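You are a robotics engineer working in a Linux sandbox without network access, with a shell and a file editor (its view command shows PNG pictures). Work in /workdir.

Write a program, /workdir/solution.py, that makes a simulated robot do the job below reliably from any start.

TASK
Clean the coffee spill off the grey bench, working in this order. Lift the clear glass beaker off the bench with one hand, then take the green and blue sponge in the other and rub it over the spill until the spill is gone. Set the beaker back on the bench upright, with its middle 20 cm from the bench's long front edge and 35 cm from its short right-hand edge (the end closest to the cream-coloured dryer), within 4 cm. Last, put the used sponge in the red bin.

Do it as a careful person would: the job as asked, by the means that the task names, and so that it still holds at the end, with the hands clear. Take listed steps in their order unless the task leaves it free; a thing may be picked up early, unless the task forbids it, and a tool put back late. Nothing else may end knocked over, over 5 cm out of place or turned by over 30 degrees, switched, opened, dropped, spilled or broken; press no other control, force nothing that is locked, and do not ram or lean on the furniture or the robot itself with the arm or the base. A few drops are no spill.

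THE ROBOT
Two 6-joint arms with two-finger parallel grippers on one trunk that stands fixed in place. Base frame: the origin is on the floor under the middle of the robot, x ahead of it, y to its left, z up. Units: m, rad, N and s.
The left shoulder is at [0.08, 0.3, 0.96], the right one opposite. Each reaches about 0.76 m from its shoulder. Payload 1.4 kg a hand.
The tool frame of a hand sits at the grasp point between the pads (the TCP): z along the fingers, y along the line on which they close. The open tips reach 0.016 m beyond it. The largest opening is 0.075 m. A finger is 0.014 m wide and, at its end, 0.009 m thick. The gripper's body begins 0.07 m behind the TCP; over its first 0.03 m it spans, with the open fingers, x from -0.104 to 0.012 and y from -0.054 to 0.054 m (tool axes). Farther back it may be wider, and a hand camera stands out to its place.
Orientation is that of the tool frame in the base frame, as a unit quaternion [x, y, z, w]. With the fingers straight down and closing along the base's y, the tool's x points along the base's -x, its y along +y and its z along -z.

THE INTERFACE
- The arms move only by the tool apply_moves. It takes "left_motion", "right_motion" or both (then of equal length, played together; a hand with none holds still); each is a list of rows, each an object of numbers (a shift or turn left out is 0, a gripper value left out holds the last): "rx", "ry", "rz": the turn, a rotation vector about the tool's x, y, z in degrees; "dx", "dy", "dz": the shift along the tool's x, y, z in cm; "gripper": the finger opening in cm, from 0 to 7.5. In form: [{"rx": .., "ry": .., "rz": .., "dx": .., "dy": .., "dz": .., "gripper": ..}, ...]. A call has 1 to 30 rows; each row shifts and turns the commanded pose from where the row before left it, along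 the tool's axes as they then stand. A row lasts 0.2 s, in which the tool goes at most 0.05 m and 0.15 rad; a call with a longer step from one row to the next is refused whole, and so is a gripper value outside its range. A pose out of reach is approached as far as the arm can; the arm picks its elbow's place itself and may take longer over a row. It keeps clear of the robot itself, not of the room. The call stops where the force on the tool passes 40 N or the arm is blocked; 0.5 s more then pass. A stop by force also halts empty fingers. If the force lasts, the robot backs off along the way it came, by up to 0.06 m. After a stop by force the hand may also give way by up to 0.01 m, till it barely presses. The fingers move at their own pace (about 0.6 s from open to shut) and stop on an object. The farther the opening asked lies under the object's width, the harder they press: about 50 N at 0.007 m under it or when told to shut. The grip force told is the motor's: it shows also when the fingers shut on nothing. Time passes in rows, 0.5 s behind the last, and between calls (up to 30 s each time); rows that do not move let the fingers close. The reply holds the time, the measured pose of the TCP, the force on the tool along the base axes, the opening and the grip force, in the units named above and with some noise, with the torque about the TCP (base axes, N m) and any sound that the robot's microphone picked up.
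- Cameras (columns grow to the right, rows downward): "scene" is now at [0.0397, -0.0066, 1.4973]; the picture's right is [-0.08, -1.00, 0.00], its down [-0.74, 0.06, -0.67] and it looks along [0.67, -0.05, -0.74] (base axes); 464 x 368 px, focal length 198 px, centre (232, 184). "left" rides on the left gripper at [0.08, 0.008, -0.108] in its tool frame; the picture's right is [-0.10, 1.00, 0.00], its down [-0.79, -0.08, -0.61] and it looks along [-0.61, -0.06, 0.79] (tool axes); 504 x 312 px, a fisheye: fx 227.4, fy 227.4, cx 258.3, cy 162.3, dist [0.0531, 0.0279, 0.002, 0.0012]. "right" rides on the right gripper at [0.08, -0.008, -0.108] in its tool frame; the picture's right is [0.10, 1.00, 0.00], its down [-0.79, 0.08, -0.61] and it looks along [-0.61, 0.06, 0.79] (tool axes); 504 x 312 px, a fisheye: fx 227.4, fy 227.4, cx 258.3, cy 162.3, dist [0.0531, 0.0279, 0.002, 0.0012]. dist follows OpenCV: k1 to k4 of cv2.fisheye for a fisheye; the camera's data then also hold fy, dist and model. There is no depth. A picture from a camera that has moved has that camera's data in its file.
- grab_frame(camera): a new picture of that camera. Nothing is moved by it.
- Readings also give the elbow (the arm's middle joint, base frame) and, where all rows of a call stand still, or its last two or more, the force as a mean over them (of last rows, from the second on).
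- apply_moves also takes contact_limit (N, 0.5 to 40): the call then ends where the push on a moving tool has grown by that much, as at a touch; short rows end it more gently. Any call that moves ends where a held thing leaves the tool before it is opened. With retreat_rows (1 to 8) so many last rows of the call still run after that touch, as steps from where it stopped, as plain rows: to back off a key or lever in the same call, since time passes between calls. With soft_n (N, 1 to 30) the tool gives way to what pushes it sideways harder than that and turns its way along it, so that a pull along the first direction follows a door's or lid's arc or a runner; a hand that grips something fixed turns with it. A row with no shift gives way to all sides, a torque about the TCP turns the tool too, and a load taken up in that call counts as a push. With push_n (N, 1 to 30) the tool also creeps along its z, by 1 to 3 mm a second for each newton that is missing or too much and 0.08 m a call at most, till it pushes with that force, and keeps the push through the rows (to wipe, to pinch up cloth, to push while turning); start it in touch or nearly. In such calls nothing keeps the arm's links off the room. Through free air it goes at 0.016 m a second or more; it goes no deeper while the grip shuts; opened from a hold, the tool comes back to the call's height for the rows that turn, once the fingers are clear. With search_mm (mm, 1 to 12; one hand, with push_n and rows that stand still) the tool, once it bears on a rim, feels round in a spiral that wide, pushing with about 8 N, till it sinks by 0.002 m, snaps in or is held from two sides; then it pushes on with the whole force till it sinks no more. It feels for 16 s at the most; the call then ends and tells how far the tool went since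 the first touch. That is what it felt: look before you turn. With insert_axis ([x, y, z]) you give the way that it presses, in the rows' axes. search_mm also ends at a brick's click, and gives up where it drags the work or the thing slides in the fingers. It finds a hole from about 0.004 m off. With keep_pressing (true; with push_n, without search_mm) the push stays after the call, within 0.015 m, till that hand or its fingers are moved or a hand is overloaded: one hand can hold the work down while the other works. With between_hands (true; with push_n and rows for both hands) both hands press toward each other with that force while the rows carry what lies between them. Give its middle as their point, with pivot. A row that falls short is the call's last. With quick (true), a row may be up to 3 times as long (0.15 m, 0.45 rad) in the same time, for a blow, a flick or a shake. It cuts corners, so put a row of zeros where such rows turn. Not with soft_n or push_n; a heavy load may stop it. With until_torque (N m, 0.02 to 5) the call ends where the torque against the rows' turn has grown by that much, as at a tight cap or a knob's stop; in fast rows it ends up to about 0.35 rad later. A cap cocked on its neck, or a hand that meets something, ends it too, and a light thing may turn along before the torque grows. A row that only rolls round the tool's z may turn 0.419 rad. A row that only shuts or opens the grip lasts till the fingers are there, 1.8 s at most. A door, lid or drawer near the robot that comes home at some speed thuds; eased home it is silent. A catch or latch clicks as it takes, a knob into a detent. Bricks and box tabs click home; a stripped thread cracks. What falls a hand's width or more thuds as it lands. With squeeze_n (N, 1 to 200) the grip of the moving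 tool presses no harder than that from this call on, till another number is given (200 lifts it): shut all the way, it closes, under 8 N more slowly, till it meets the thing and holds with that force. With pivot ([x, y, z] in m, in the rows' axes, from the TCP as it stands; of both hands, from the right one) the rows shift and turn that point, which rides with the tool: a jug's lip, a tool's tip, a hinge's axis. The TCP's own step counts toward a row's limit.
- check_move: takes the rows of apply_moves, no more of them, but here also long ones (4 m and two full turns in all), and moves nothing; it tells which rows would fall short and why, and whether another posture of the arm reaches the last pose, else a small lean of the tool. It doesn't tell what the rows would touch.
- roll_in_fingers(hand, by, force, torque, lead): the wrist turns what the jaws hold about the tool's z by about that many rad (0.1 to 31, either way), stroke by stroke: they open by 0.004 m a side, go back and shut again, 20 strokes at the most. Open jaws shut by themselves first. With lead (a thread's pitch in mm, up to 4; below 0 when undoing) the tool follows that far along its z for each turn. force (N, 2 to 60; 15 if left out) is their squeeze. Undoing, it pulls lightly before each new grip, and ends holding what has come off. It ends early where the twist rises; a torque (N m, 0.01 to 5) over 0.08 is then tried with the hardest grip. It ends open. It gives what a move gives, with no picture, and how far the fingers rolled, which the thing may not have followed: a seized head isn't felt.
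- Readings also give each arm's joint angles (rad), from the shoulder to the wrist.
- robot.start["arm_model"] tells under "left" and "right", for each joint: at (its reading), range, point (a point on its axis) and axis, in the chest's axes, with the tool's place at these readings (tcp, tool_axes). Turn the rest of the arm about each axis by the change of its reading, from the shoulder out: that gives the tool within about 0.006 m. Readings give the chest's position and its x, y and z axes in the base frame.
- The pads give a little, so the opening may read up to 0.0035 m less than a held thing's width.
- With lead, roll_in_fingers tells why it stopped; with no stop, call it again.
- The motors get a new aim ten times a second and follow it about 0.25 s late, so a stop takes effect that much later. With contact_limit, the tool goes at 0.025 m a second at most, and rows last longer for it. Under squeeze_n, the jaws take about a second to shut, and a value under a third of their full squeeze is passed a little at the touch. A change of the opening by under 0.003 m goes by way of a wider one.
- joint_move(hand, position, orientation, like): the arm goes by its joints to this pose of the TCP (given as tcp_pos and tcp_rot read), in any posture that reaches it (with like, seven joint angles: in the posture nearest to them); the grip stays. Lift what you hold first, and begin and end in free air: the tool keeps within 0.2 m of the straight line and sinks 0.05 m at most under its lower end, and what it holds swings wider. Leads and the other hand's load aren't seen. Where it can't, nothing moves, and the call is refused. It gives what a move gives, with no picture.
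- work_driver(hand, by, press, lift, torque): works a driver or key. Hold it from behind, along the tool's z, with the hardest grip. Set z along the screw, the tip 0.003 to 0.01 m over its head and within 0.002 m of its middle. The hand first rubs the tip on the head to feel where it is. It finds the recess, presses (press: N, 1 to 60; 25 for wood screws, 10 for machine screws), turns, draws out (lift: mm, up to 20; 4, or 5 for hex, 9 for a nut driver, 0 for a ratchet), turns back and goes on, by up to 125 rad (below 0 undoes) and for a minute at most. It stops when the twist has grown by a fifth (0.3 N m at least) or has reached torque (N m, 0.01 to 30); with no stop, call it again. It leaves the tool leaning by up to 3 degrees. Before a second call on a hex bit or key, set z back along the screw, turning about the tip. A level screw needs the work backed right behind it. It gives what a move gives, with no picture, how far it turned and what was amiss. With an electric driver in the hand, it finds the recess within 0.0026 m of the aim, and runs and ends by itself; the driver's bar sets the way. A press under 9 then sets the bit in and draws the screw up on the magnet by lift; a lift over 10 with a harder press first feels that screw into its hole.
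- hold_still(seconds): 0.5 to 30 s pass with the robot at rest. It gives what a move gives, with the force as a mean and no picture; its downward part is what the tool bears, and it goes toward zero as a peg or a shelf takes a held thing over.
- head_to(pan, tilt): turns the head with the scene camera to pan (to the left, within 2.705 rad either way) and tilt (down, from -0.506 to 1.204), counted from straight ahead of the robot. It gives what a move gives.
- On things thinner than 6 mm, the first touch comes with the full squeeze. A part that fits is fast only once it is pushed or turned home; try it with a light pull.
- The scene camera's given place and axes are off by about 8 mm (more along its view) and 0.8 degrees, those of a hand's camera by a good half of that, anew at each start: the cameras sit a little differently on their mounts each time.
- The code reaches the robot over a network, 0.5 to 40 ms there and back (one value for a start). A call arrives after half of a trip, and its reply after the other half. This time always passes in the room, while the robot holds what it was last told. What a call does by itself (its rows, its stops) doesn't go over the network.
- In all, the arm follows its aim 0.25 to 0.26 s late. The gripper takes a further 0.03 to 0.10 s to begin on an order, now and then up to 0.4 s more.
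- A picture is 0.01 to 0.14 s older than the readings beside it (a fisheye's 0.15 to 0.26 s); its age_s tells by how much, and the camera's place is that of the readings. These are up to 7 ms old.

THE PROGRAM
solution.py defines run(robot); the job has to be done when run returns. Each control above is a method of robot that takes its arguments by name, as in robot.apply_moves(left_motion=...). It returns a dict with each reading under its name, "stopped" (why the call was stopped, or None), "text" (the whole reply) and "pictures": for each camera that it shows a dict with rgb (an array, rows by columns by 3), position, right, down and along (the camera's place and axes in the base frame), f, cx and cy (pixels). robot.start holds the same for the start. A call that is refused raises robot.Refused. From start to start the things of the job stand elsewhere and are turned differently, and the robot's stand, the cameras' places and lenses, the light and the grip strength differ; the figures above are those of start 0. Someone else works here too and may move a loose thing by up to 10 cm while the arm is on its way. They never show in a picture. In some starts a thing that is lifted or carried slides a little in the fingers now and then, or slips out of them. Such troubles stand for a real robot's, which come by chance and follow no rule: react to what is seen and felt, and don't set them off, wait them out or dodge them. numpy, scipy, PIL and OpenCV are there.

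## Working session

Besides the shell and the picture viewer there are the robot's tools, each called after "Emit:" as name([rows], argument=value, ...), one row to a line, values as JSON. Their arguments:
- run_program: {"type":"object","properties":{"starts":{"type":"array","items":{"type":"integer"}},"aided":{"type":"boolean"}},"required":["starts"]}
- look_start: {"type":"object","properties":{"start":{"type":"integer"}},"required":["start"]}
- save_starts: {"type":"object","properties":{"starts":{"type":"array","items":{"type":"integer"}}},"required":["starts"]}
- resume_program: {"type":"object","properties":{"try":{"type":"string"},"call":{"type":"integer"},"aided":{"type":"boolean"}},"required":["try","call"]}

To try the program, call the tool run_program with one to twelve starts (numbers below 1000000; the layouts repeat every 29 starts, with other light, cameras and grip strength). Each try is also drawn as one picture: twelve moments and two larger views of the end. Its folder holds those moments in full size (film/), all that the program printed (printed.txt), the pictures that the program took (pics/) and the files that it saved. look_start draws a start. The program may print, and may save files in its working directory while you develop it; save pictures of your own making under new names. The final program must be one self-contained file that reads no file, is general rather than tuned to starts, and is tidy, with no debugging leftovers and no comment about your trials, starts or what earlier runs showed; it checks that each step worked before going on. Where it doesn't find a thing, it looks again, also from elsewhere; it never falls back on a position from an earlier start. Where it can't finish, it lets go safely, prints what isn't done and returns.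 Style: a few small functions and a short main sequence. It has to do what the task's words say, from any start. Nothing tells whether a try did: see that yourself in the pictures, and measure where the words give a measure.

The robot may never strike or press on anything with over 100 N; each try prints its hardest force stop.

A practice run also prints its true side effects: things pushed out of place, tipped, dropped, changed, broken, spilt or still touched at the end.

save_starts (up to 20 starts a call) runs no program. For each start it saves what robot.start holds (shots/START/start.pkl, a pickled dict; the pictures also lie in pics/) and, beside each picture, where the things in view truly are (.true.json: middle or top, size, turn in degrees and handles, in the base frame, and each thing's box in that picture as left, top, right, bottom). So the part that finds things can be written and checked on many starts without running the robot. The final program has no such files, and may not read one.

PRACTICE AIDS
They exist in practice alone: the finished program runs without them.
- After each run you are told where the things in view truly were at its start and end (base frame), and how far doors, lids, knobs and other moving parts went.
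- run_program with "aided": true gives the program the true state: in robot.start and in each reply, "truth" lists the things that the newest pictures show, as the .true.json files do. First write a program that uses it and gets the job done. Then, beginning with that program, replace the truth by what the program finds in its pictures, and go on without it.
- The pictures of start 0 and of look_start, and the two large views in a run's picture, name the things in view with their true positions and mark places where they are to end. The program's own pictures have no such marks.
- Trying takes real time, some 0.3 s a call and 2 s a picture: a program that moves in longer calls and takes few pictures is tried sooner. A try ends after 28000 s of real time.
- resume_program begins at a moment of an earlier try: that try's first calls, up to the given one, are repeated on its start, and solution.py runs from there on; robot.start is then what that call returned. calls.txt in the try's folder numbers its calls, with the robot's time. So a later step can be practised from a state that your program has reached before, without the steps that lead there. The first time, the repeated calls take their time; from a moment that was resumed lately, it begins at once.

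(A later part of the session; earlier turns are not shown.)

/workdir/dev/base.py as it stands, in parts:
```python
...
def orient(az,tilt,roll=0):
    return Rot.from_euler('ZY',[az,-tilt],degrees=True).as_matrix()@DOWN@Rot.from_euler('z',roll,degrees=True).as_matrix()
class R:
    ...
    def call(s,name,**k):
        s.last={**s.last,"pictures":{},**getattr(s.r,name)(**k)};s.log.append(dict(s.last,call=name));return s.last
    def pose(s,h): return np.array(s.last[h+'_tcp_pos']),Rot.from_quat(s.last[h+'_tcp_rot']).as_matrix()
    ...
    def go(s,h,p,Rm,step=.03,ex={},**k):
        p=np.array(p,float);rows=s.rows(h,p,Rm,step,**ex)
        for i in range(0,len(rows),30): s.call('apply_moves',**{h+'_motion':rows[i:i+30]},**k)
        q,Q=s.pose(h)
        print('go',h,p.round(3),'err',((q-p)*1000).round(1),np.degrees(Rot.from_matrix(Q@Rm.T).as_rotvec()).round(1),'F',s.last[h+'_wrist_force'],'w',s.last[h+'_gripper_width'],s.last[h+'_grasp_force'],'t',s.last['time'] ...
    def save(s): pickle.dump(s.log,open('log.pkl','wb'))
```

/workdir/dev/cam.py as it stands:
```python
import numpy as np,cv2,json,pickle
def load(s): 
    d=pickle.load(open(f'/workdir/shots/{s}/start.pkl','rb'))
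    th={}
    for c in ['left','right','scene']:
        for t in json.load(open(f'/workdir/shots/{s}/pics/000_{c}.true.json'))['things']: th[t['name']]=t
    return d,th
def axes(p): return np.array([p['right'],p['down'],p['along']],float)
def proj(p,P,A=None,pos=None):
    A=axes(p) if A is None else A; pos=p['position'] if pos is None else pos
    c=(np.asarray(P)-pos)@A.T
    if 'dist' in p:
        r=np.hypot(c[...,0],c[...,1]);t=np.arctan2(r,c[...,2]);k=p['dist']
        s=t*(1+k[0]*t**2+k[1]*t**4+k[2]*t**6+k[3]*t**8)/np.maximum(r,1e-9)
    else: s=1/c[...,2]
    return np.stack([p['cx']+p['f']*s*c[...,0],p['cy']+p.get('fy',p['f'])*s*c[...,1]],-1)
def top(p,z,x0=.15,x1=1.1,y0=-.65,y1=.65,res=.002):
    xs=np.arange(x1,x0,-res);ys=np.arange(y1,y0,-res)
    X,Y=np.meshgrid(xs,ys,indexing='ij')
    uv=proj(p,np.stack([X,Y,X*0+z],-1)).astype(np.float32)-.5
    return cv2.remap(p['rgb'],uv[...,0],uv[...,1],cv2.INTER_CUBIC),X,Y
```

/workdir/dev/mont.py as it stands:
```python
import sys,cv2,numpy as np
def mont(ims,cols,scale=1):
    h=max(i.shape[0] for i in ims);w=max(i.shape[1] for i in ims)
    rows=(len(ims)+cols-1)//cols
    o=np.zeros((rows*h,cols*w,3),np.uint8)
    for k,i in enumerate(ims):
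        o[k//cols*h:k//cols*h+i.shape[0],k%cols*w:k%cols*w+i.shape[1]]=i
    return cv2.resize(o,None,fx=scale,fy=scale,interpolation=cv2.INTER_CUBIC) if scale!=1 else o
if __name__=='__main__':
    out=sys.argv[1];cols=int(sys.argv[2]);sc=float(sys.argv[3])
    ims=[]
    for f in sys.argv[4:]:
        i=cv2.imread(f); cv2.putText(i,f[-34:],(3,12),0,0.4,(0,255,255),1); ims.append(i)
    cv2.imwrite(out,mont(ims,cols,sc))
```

View /workdir/runs/005_start0/film.png

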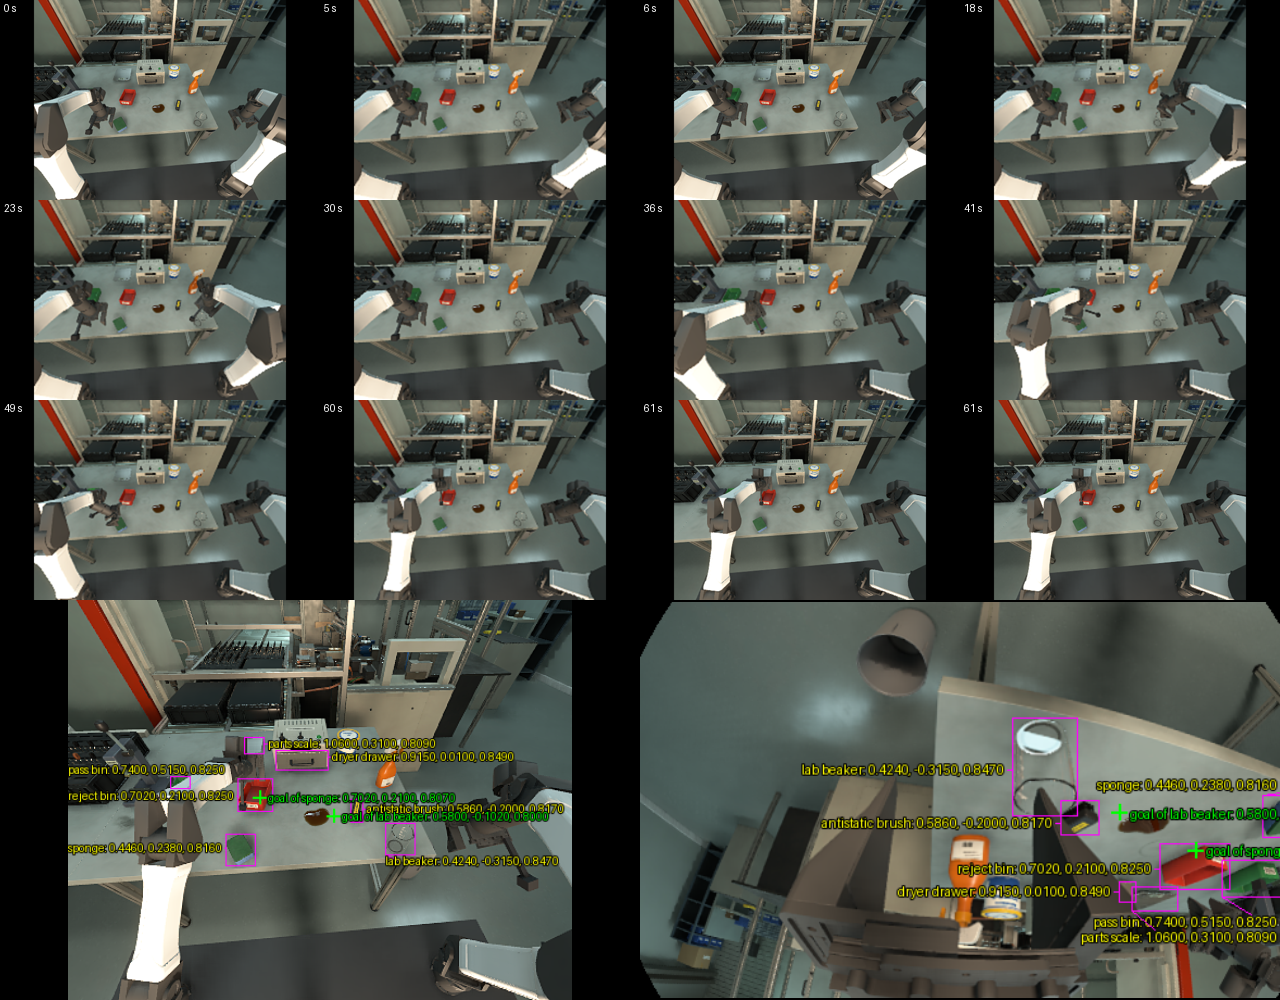

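View /workdir/v/a.png

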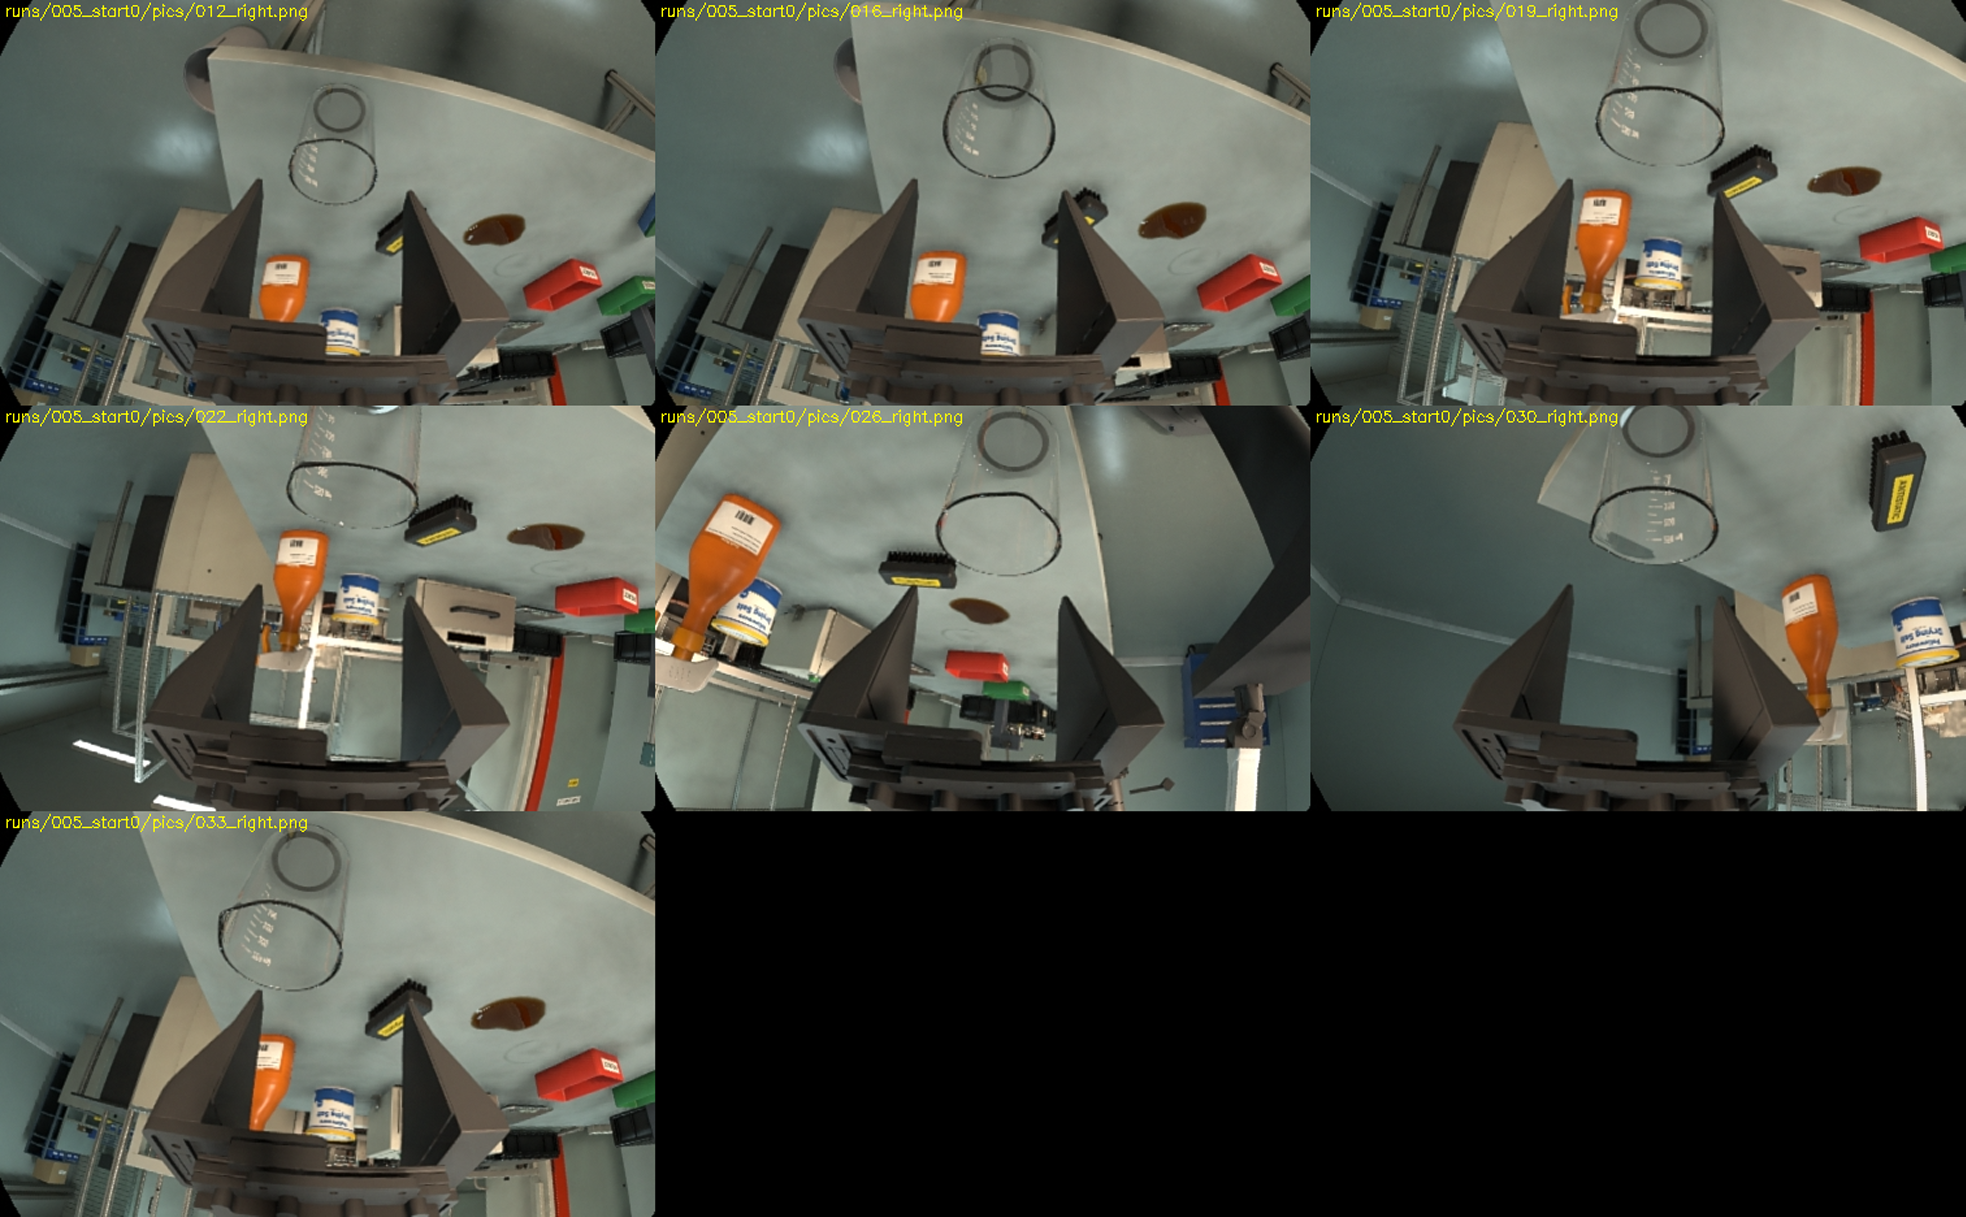

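View /workdir/v/b.png

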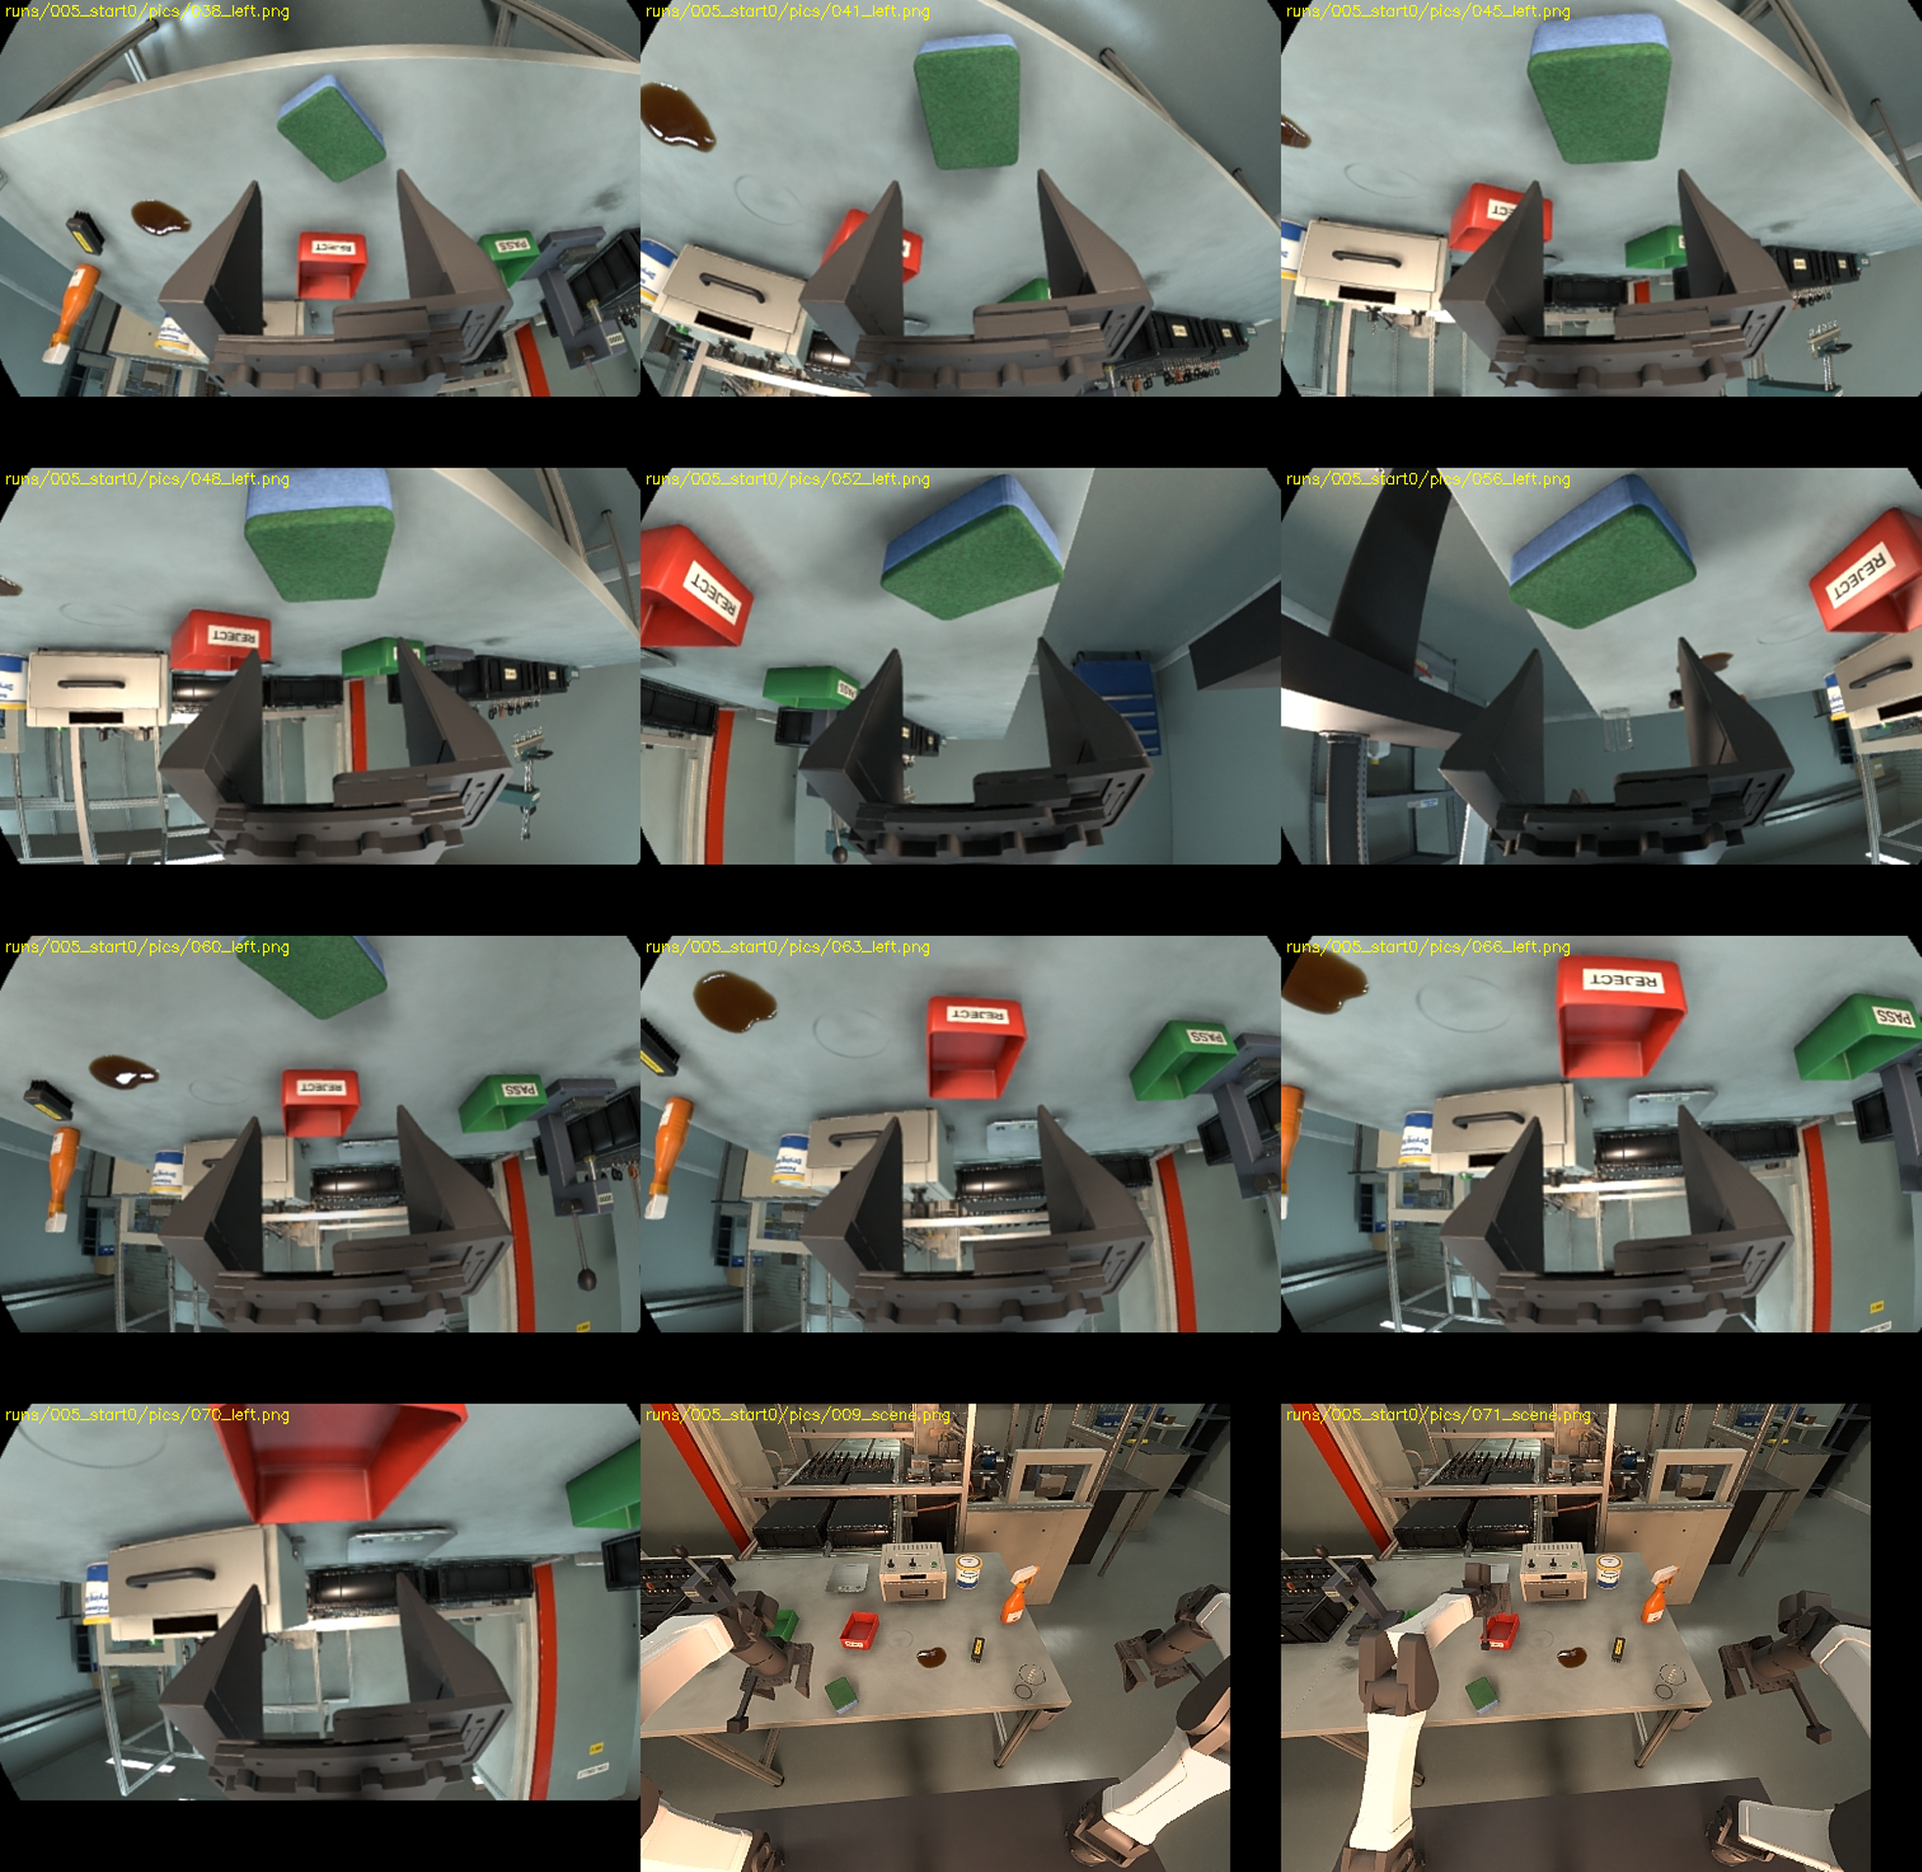

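```bash
cd /workdir; cat > dev/t2.py <<'E'
import sys;sys.path.insert(0,'dev')
from cam import *
from mont import mont
log=pickle.load(open('runs/005_start0/log.pkl','rb'))
ims=[]
a=np.linspace(0,2*np.pi,60)
def circ(c,r,z): return np.c_[c[0]+r*np.cos(a),c[1]+r*np.sin(a),a*0+z]
def rect(c,l,w,yaw,z):
    y=np.radians(yaw);u=np.array([np.cos(y),np.sin(y)]);v=np.array([-u[1],u[0]])
    P=np.array([c+u*i*l/2+v*j*w/2 for i,j in[(1,1),(1,-1),(-1,-1),(-1,1),(1,1)]])
    P=np.concatenate([np.linspace(P[i],P[i+1],30) for i in range(4)])
    return np.c_[P,P[:,0]*0+z]
n=0
for l in log[1:]:
    for c,p in l['pictures'].items():
        if n<2: print(l['truth'], {k:v for k,v in p.items() if k!='rgb'})
        n+=1
        if c=='scene': continue
        im=cv2.resize(p['rgb'][...,::-1],None,fx=1.3,fy=1.3)
        for P in [circ([.424,-.315],.035,.895),circ([.424,-.315],.025,.802),rect(np.array([.446,.238]),.09,.06,32,.832),rect(np.array([.702,.21]),.1,.14,-101,.85),rect(np.array([.78,.2]),.8,1.304,0,.8)]:
            for u in proj(p,P): cv2.circle(im,tuple(np.round(u*1.3).astype(int)),1,(0,255,255),-1)
        for u in proj(p,np.array(l[c+'_tcp_pos'])+np.array([[0,.0375,.016],[0,-.0375,.016]])@__import__('scipy.spatial.transform').spatial.transform.Rotation.from_quat(l[c+'_tcp_rot']).as_matrix().T): cv2.circle(im,tuple(np.round(u*1.3).astype(int)),2,(255,0,255),-1)
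        ims.append(im)
cv2.imwrite('v/a.png',mont([ims[i] for i in [0,1,2,4,5,6,7,8,10,11,14,15]],3))
E
python3 dev/t2.py
```

```text
[{'name': 'lab beaker', 'centre': [0.424, -0.315, 0.847], 'size': [0.075, 0.071, 0.095], 'yaw': 49.0, 'tilt': 0, 'foot_top_z': [0.8, 0.895]}, {'name': 'sponge', 'centre': [0.446, 0.238, 0.816], 'corners': [[0.5, 0.236, 0.803], [0.468, 0.287, 0.817], [0.392, 0.24, 0.829], [0.424, 0.189, 0.803]], 'top_z': 0.832}, {'name': 'reject bin', 'centre': [0.702, 0.21, 0.825], 'size': [0.1, 0.14, 0.05], 'yaw': -101.0, 'tilt': 0, 'foot_top_z': [0.8, 0.85]}, {'name': 'antistatic brush', 'centre': [0.586, -0.2, 0.817], 'size': [0.094, 0.034, 0.034], 'yaw': -20.0, 'tilt': 0, 'foot_top_z': [0.8, 0.834]}] {'position': array([ 0.0397, -0.0066,  1.4973]), 'right': array([-0.0765, -0.9971,  0.    ]), 'down': array([-0.7386,  0.0567, -0.6717]), 'along': array([ 0.6697, -0.0514, -0.7408]), 'f': 197.7, 'cx': 232.0, 'cy': 184.0, 'age_s': 0.03}
[{'name': 'lab beaker', 'centre': [0.424, -0.315, 0.847], 'size': [0.075, 0.071, 0.095], 'yaw': 49.0, 'tilt': 0, 'foot_top_z': [0.8, 0.895]}, {'name': 'sponge', 'centre': [0.446, 0.238, 0.816], 'corners': [[0.5, 0.236, 0.803], [0.468, 0.287, 0.817], [0.392, 0.24, 0.829], [0.424, 0.189, 0.803]], 'top_z': 0.832}, {'name': 'reject bin', 'centre': [0.702, 0.21, 0.825], 'size': [0.1, 0.14, 0.05], 'yaw': -101.0, 'tilt': 0, 'foot_top_z': [0.8, 0.85]}, {'name': 'antistatic brush', 'centre': [0.586, -0.2, 0.817], 'size': [0.094, 0.034, 0.034], 'yaw': -20.0, 'tilt': 0, 'foot_top_z': [0.8, 0.834]}, {'name': 'alcohol spray bottle', 'centre': [0.75, -0.37, 0.912], 'size': [0.099, 0.052, 0.225], 'yaw': 110.0, 'tilt': 0, 'foot_top_z': [0.8, 1.025]}, {'name': 'alcohol spray bottle trigger', 'centre': [0.76, -0.399, 0.98], 'handles': [[0.763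, -0.405, 0.975]], 'moves': 'turns', 'axis': [0.94, 0.34, 0.0], 'pivot': [0.759, -0.395, 1.003], 'now': -0.0, 'shut_open': [0.0, 20.0]}] {'position': array([ 0.2756, -0.3206,  1.0644]), 'right': array([-0.0985,  0.995 , -0.0162]), 'down': array([0.6621, 0.0777, 0.7453]), 'along': array([ 0.7428,  0.0628, -0.6664]), 'f': 227.4, 'cx': 258.3, 'cy': 162.3, 'fy': 227.4, 'dist': array([0.0531, 0.0279, 0.002 , 0.0012]), 'model': 'fisheye', 'age_s': 0.199}
```

View /workdir/v/a.png

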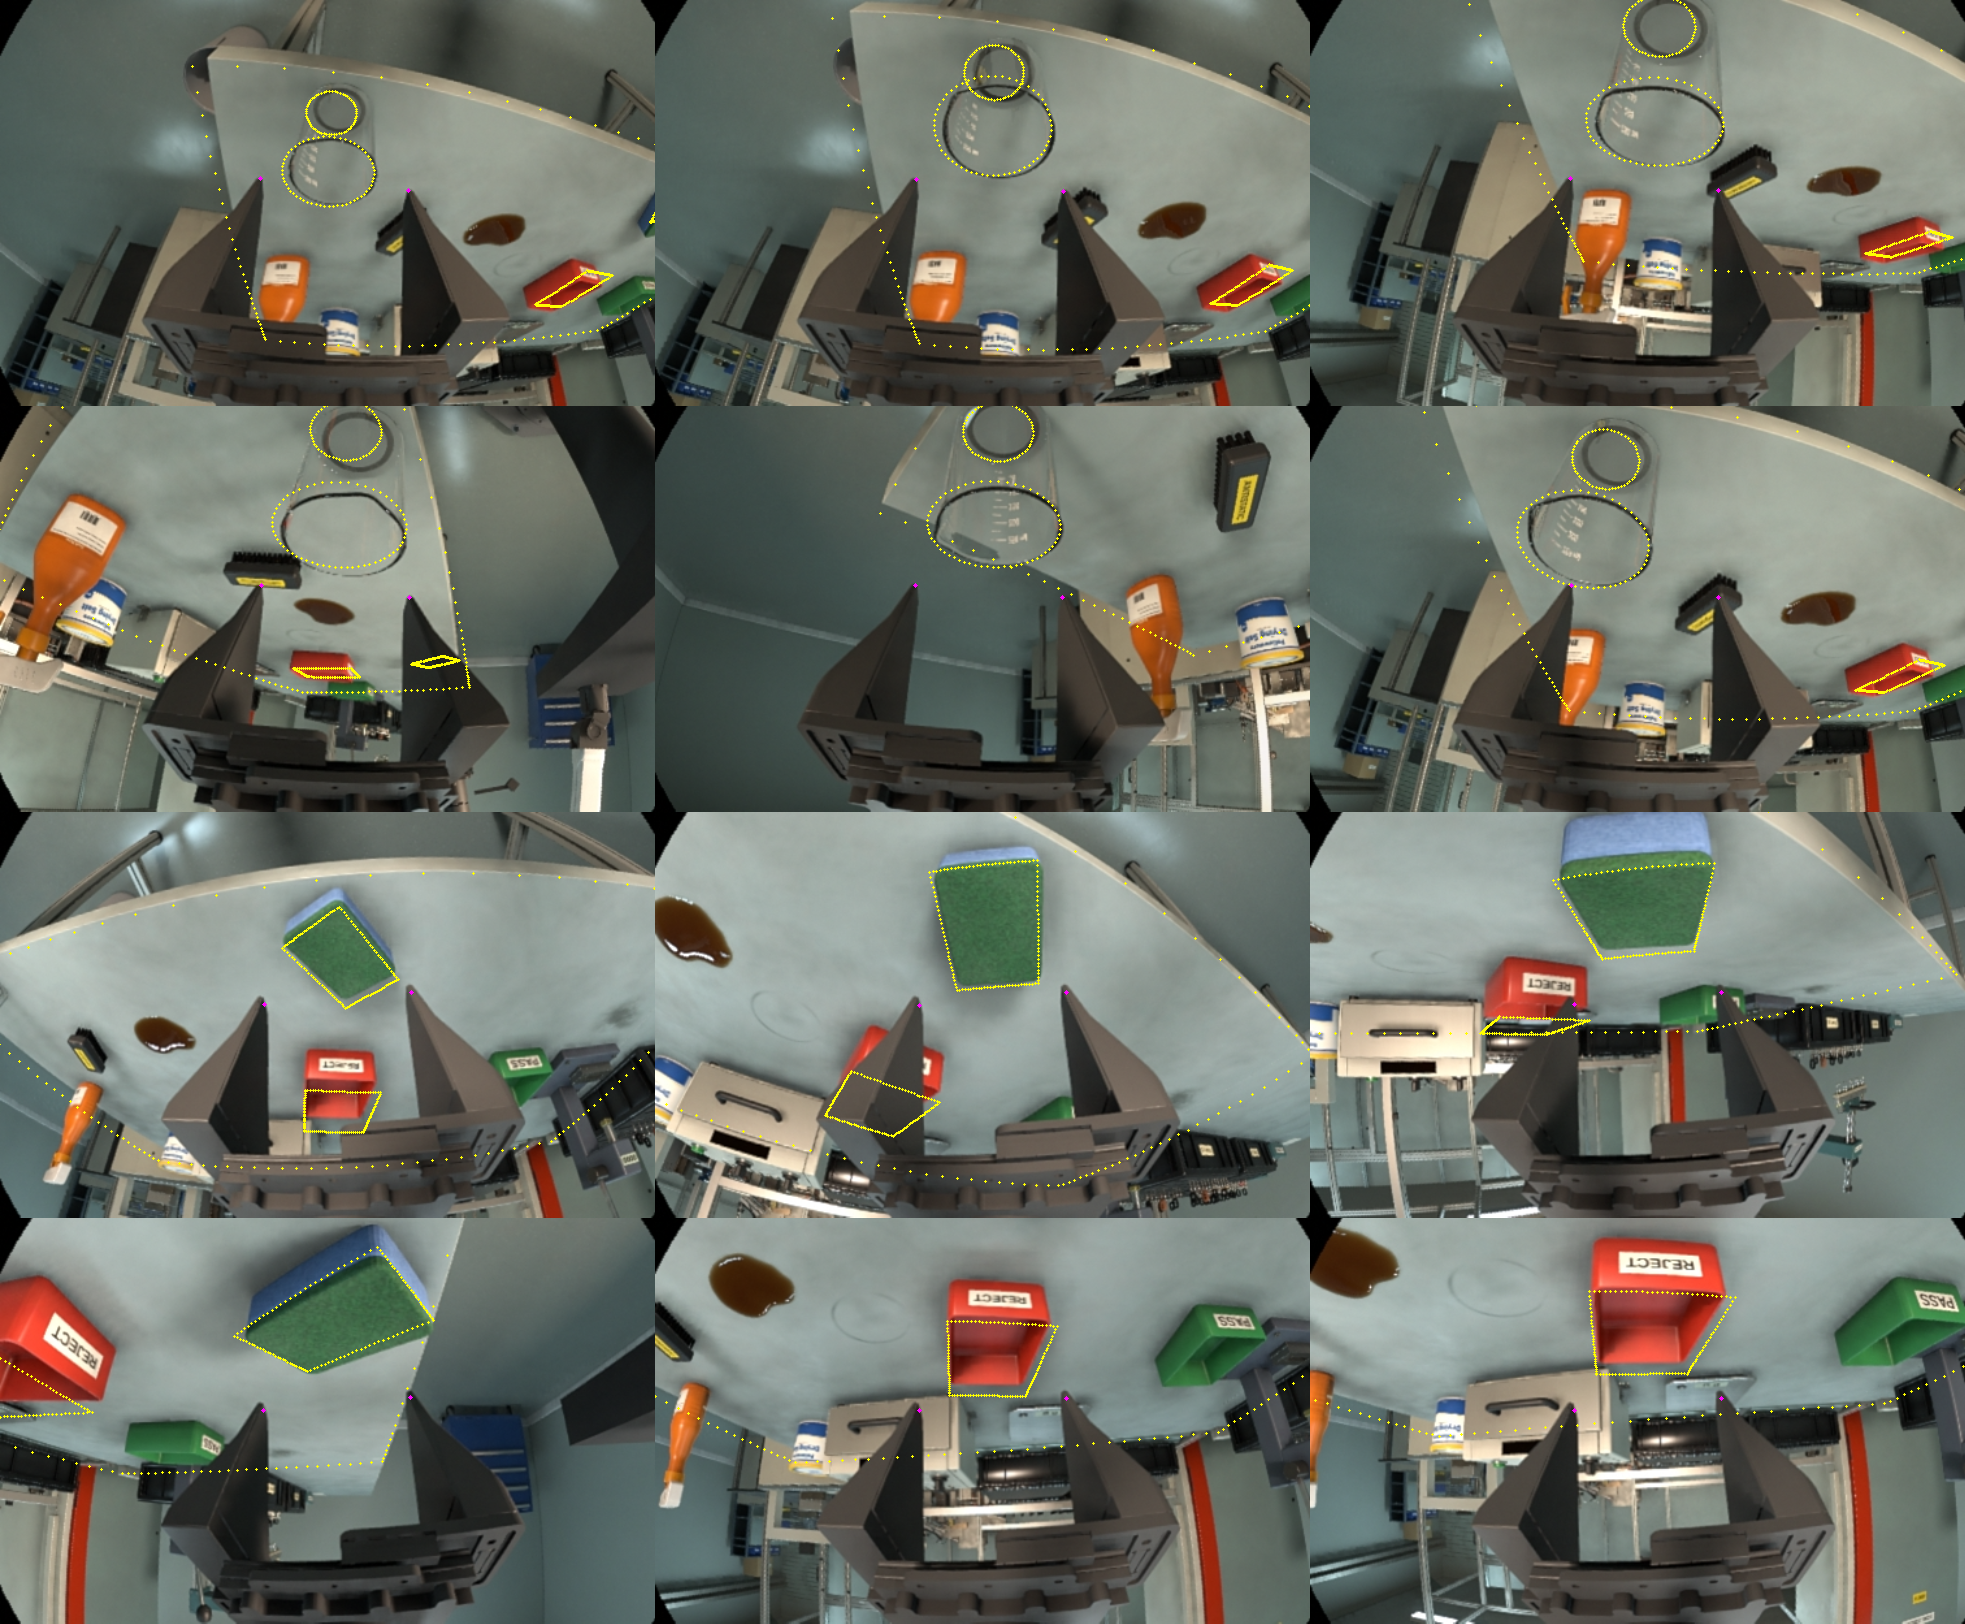

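```bash
cd /workdir; cat >> dev/base.py <<'E'
    def settle(s,h,p,Rm,tol=.002,n=4,**k):
        for i in range(n):
            s.go(h,p,Rm,**k)
            if np.linalg.norm(s.pose(h)[0]-p)<tol: break
    def shift(s,h,ds,**k):
        Q=s.pose(h)[1];rows=[dict(zip(['dx','dy','dz'],Q.T@np.array(d)*100)) for d in ds]
        o=s.call('apply_moves',**{h+'_motion':rows},**k)
        print('shift',h,o[h+'_tcp_pos'],'F',o[h+'_wrist_force'],o.get(h+'_mean force'),'w',o[h+'_gripper_width'],o[h+'_grasp_force'],'t',o['time'],o['stopped'])
    def grip(s,h,w,**k):
        o=s.call('apply_moves',**{h+'_motion':[dict(gripper=w*100),{},{}]},**k)
        print('grip',h,o[h+'_tcp_pos'],'F',o[h+'_wrist_force'],'w',o[h+'_gripper_width'],o[h+'_grasp_force'],'t',o['time'],o['stopped'])
    def pic(s,c):
        o=s.call('grab_frame',camera=c)
        print('   pic',c,len(s.log),[t for t in o.get('truth',[]) if t['name'] in('lab beaker','sponge')])
E
cat dev/base.py > solution.py; cat >> solution.py <<'E'
def run(robot):
    r=R(robot)
    try: main(r)
    finally: r.save()
def main(r):
    b=np.array([.424,-.315,0]);s=np.array([.446,.238,0]);bn=np.array([.702,.21,0]);sp=np.array([.58,-.04,0])
    r.go('right',[.33,-.53,.97],orient(0,10))
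    O=orient(0,25);g=b+[0,-.033,0]
    r.go('right',g+[0,0,.95],O,ex=dict(gripper=4));r.pic('right')
    r.settle('right',g+[0,0,.92],O);r.pic('right')
    r.settle('right',g+[0,0,.882],O,step=.01);r.pic('right')
    r.grip('right',0,squeeze_n=25);r.pic('right')
    r.go('right',g+[0,0,.94],O,step=.01);r.pic('right');r.pic('scene')
    O=orient(32,35);u=np.array([np.cos(np.radians(32)),np.sin(np.radians(32)),0]);g=s-.01*u
    r.go('left',[.39,.3,.93],orient(0,5))
    r.go('left',g+[0,0,.88],O)
    r.settle('left',g+[0,0,.86],O);r.pic('left')
    r.settle('left',g+[0,0,.823],O,step=.01);r.pic('left')
    r.grip('left',0,squeeze_n=20);r.pic('left')
    r.go('left',g+[0,0,.88],O,step=.01);r.pic('left');r.pic('scene')
    az=-33;O=orient(az,35);u=np.array([np.cos(np.radians(az)),np.sin(np.radians(az)),0]);v=np.array([-u[1],u[0],0]);g=sp-.01*u
    r.go('left',g+[0,0,.87],O);r.pic('left');r.pic('scene')
    r.settle('left',g+[0,0,.84],O)
    for i in range(12): r.shift('left',[[0,0,-.003],[0,0,0],[0,0,0]])
    r.pic('left');r.pic('scene')
    r.shift('left',[v*.01]*4);r.shift('left',[-v*.01]*8);r.shift('left',[v*.01]*4);r.pic('left')
    r.go('left',g-.1*u+[0,0,.88],O);r.pic('left');r.pic('scene')
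E
```

```text
(no output)
```

Emit:
run_program(starts=[0], aided=true)

```text
start 0: the program ran to its end; ended at 54 s after 58 calls; force stops 0; side effects: beaker is still touched; sponge is still touched; picture: runs/006_start0/film.png
truly, at the start (base frame, m): lab beaker middle [0.424, -0.315, 0.847], turned 49.0 degrees; sponge middle [0.446, 0.238, 0.816]; reject bin middle [0.702, 0.21, 0.825], turned -101.0 degrees; pass bin middle [0.74, 0.515, 0.825], turned -90.0 degrees; antistatic brush middle [0.586, -0.2, 0.817], turned -20.0 degrees
truly, at the end (base frame, m): lab beaker middle [0.42, -0.382, 0.899], turned 36.0 degrees; sponge middle [0.478, 0.004, 0.824]; reject bin middle [0.702, 0.21, 0.825], turned -101.0 degrees; antistatic brush middle [0.586, -0.2, 0.817], turned -20.0 degrees; alcohol spray bottle middle [0.75, -0.37, 0.912], turned 110.0 degrees; dryer drawer middle [0.915, 0.01, 0.849], slid to 0.0 (shut 0.0, open 0.16)
truly, parts that move: alcohol spray bottle trigger turns from 0 (shut) to 20 (open) degrees: -0 at the start, -0 to -0 on the way, -0 at the end; dryer drawer slides from 0 (shut) to 160 (open) mm: 0 at the start, 0 to 0 on the way, 0 at the end; dryer start button slides from 0 (shut) to 4 (open) mm: -0 at the start, -0 to -0 on the way, -0 at the end; dryer heat switch turns from 0 (shut) to 90 (open) degrees: 0 at the start, 0 to 0 on the way, 0 at the end; dryer power switch turns from 0 (shut) to 90 (open) degrees: 0 at the start, 0 to 0 on the way, 0 at the end
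ift left [0.5802, -0.0348, 0.8348] F [2.5, 0.0, 6.1] [5.04, -1.45, 6.35] w 0.0058 17.0 t 43.6 None
shift left [0.5809, -0.0348, 0.8333] F [4.1, 0.0, 6.9] [4.99, -1.41, 6.99] w 0.0058 16.9 t 44.7 None
shift left [0.5829, -0.0338, 0.8313] F [7.6, -3.7, 6.5] [5.12, -1.52, 6.88] w 0.0057 15.7 t 45.9 None
shift left [0.5836, -0.0336, 0.8305] F [3.0, -0.7, 6.6] [4.59, -1.05, 7.24] w 0.0057 16.0 t 47.0 None
   pic left 51 [{'name': 'lab beaker', 'centre': [0.42, -0.381, 0.899], 'size': [0.075, 0.071, 0.095], 'yaw': 36.0, 'tilt': 4, 'foot_top_z': [0.849, 0.949]}, {'name': 'sponge', 'centre': [0.581, -0.05, 0.816], 'corners': [[0.635, -0.052, 0.804], [0.571, 0.002, 0.811], [0.526, -0.044, 0.808], [0.597, -0.099, 0.819]], 'top_z': 0.836}]
   pic scene 52 [{'name': 'lab beaker', 'centre': [0.42, -0.381, 0.899], 'size': [0.075, 0.071, 0.095], 'yaw': 36.0, 'tilt': 4, 'foot_top_z': [0.849, 0.949]}, {'name': 'sponge', 'centre': [0.581, -0.05, 0.816], 'corners': [[0.635, -0.052, 0.804], [0.571, 0.002, 0.811], [0.526, -0.044, 0.808], [0.597, -0.099, 0.819]], 'top_z': 0.836}]
shift left [0.5912, -0.0211, 0.8299] F [-4.9, 0.1, 5.9] [4.59, -1.05, 7.24] w 0.0058 16.7 t 48.4 None
shift left [0.5757, -0.0589, 0.833] F [4.3, 0.8, 7.0] [4.59, -1.05, 7.24] w 0.0055 18.1 t 51.0 None
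shift left [0.5828, -0.049, 0.8306] F [1.8, -1.4, 7.8] [4.59, -1.05, 7.24] w 0.0055 18.7 t 52.3 None
   pic left 56 [{'name': 'lab beaker', 'centre': [0.419, -0.381, 0.899], 'size': [0.075, 0.071, 0.095], 'yaw': 36.0, 'tilt': 4, 'foot_top_z': [0.849, 0.949]}, {'name': 'sponge', 'centre': [0.579, -0.072, 0.816], 'corners': [[0.633, -0.072, 0.803], [0.565, -0.021, 0.807], [0.524, -0.07, 0.808], [0.598, -0.122, 0.804]], 'top_z': 0.835}]
go left [0.488 0.02  0.88 ] err [ -7.8   5.8 -29.3] [ 2.3  4.3 -0.2] F [6.5, -4.9, -0.7] w 0.0055 17.6 t 53.9 None []
   pic left 58 [{'name': 'lab beaker', 'centre': [0.42, -0.381, 0.899], 'size': [0.075, 0.071, 0.095], 'yaw': 36.0, 'tilt': 4, 'foot_top_z': [0.849, 0.949]}, {'name': 'sponge', 'centre': [0.479, 0.004, 0.824], 'corners': [[0.533, 0.014, 0.82], [0.459, 0.054, 0.827], [0.424, -0.003, 0.827], [0.503, -0.045, 0.826]], 'top_z': 0.852}]
   pic scene 59 [{'name': 'lab beaker', 'centre': [0.42, -0.382, 0.899], 'size': [0.075, 0.071, 0.095], 'yaw': 36.0, 'tilt': 4, 'foot_top_z': [0.849, 0.949]}, {'name': 'sponge', 'centre': [0.478, 0.004, 0.824], 'corners': [[0.532, 0.014, 0.82], [0.458, 0.054, 0.827], [0.424, -0.003, 0.827], [0.503, -0.044, 0.826]], 'top_z': 0.852}]
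```

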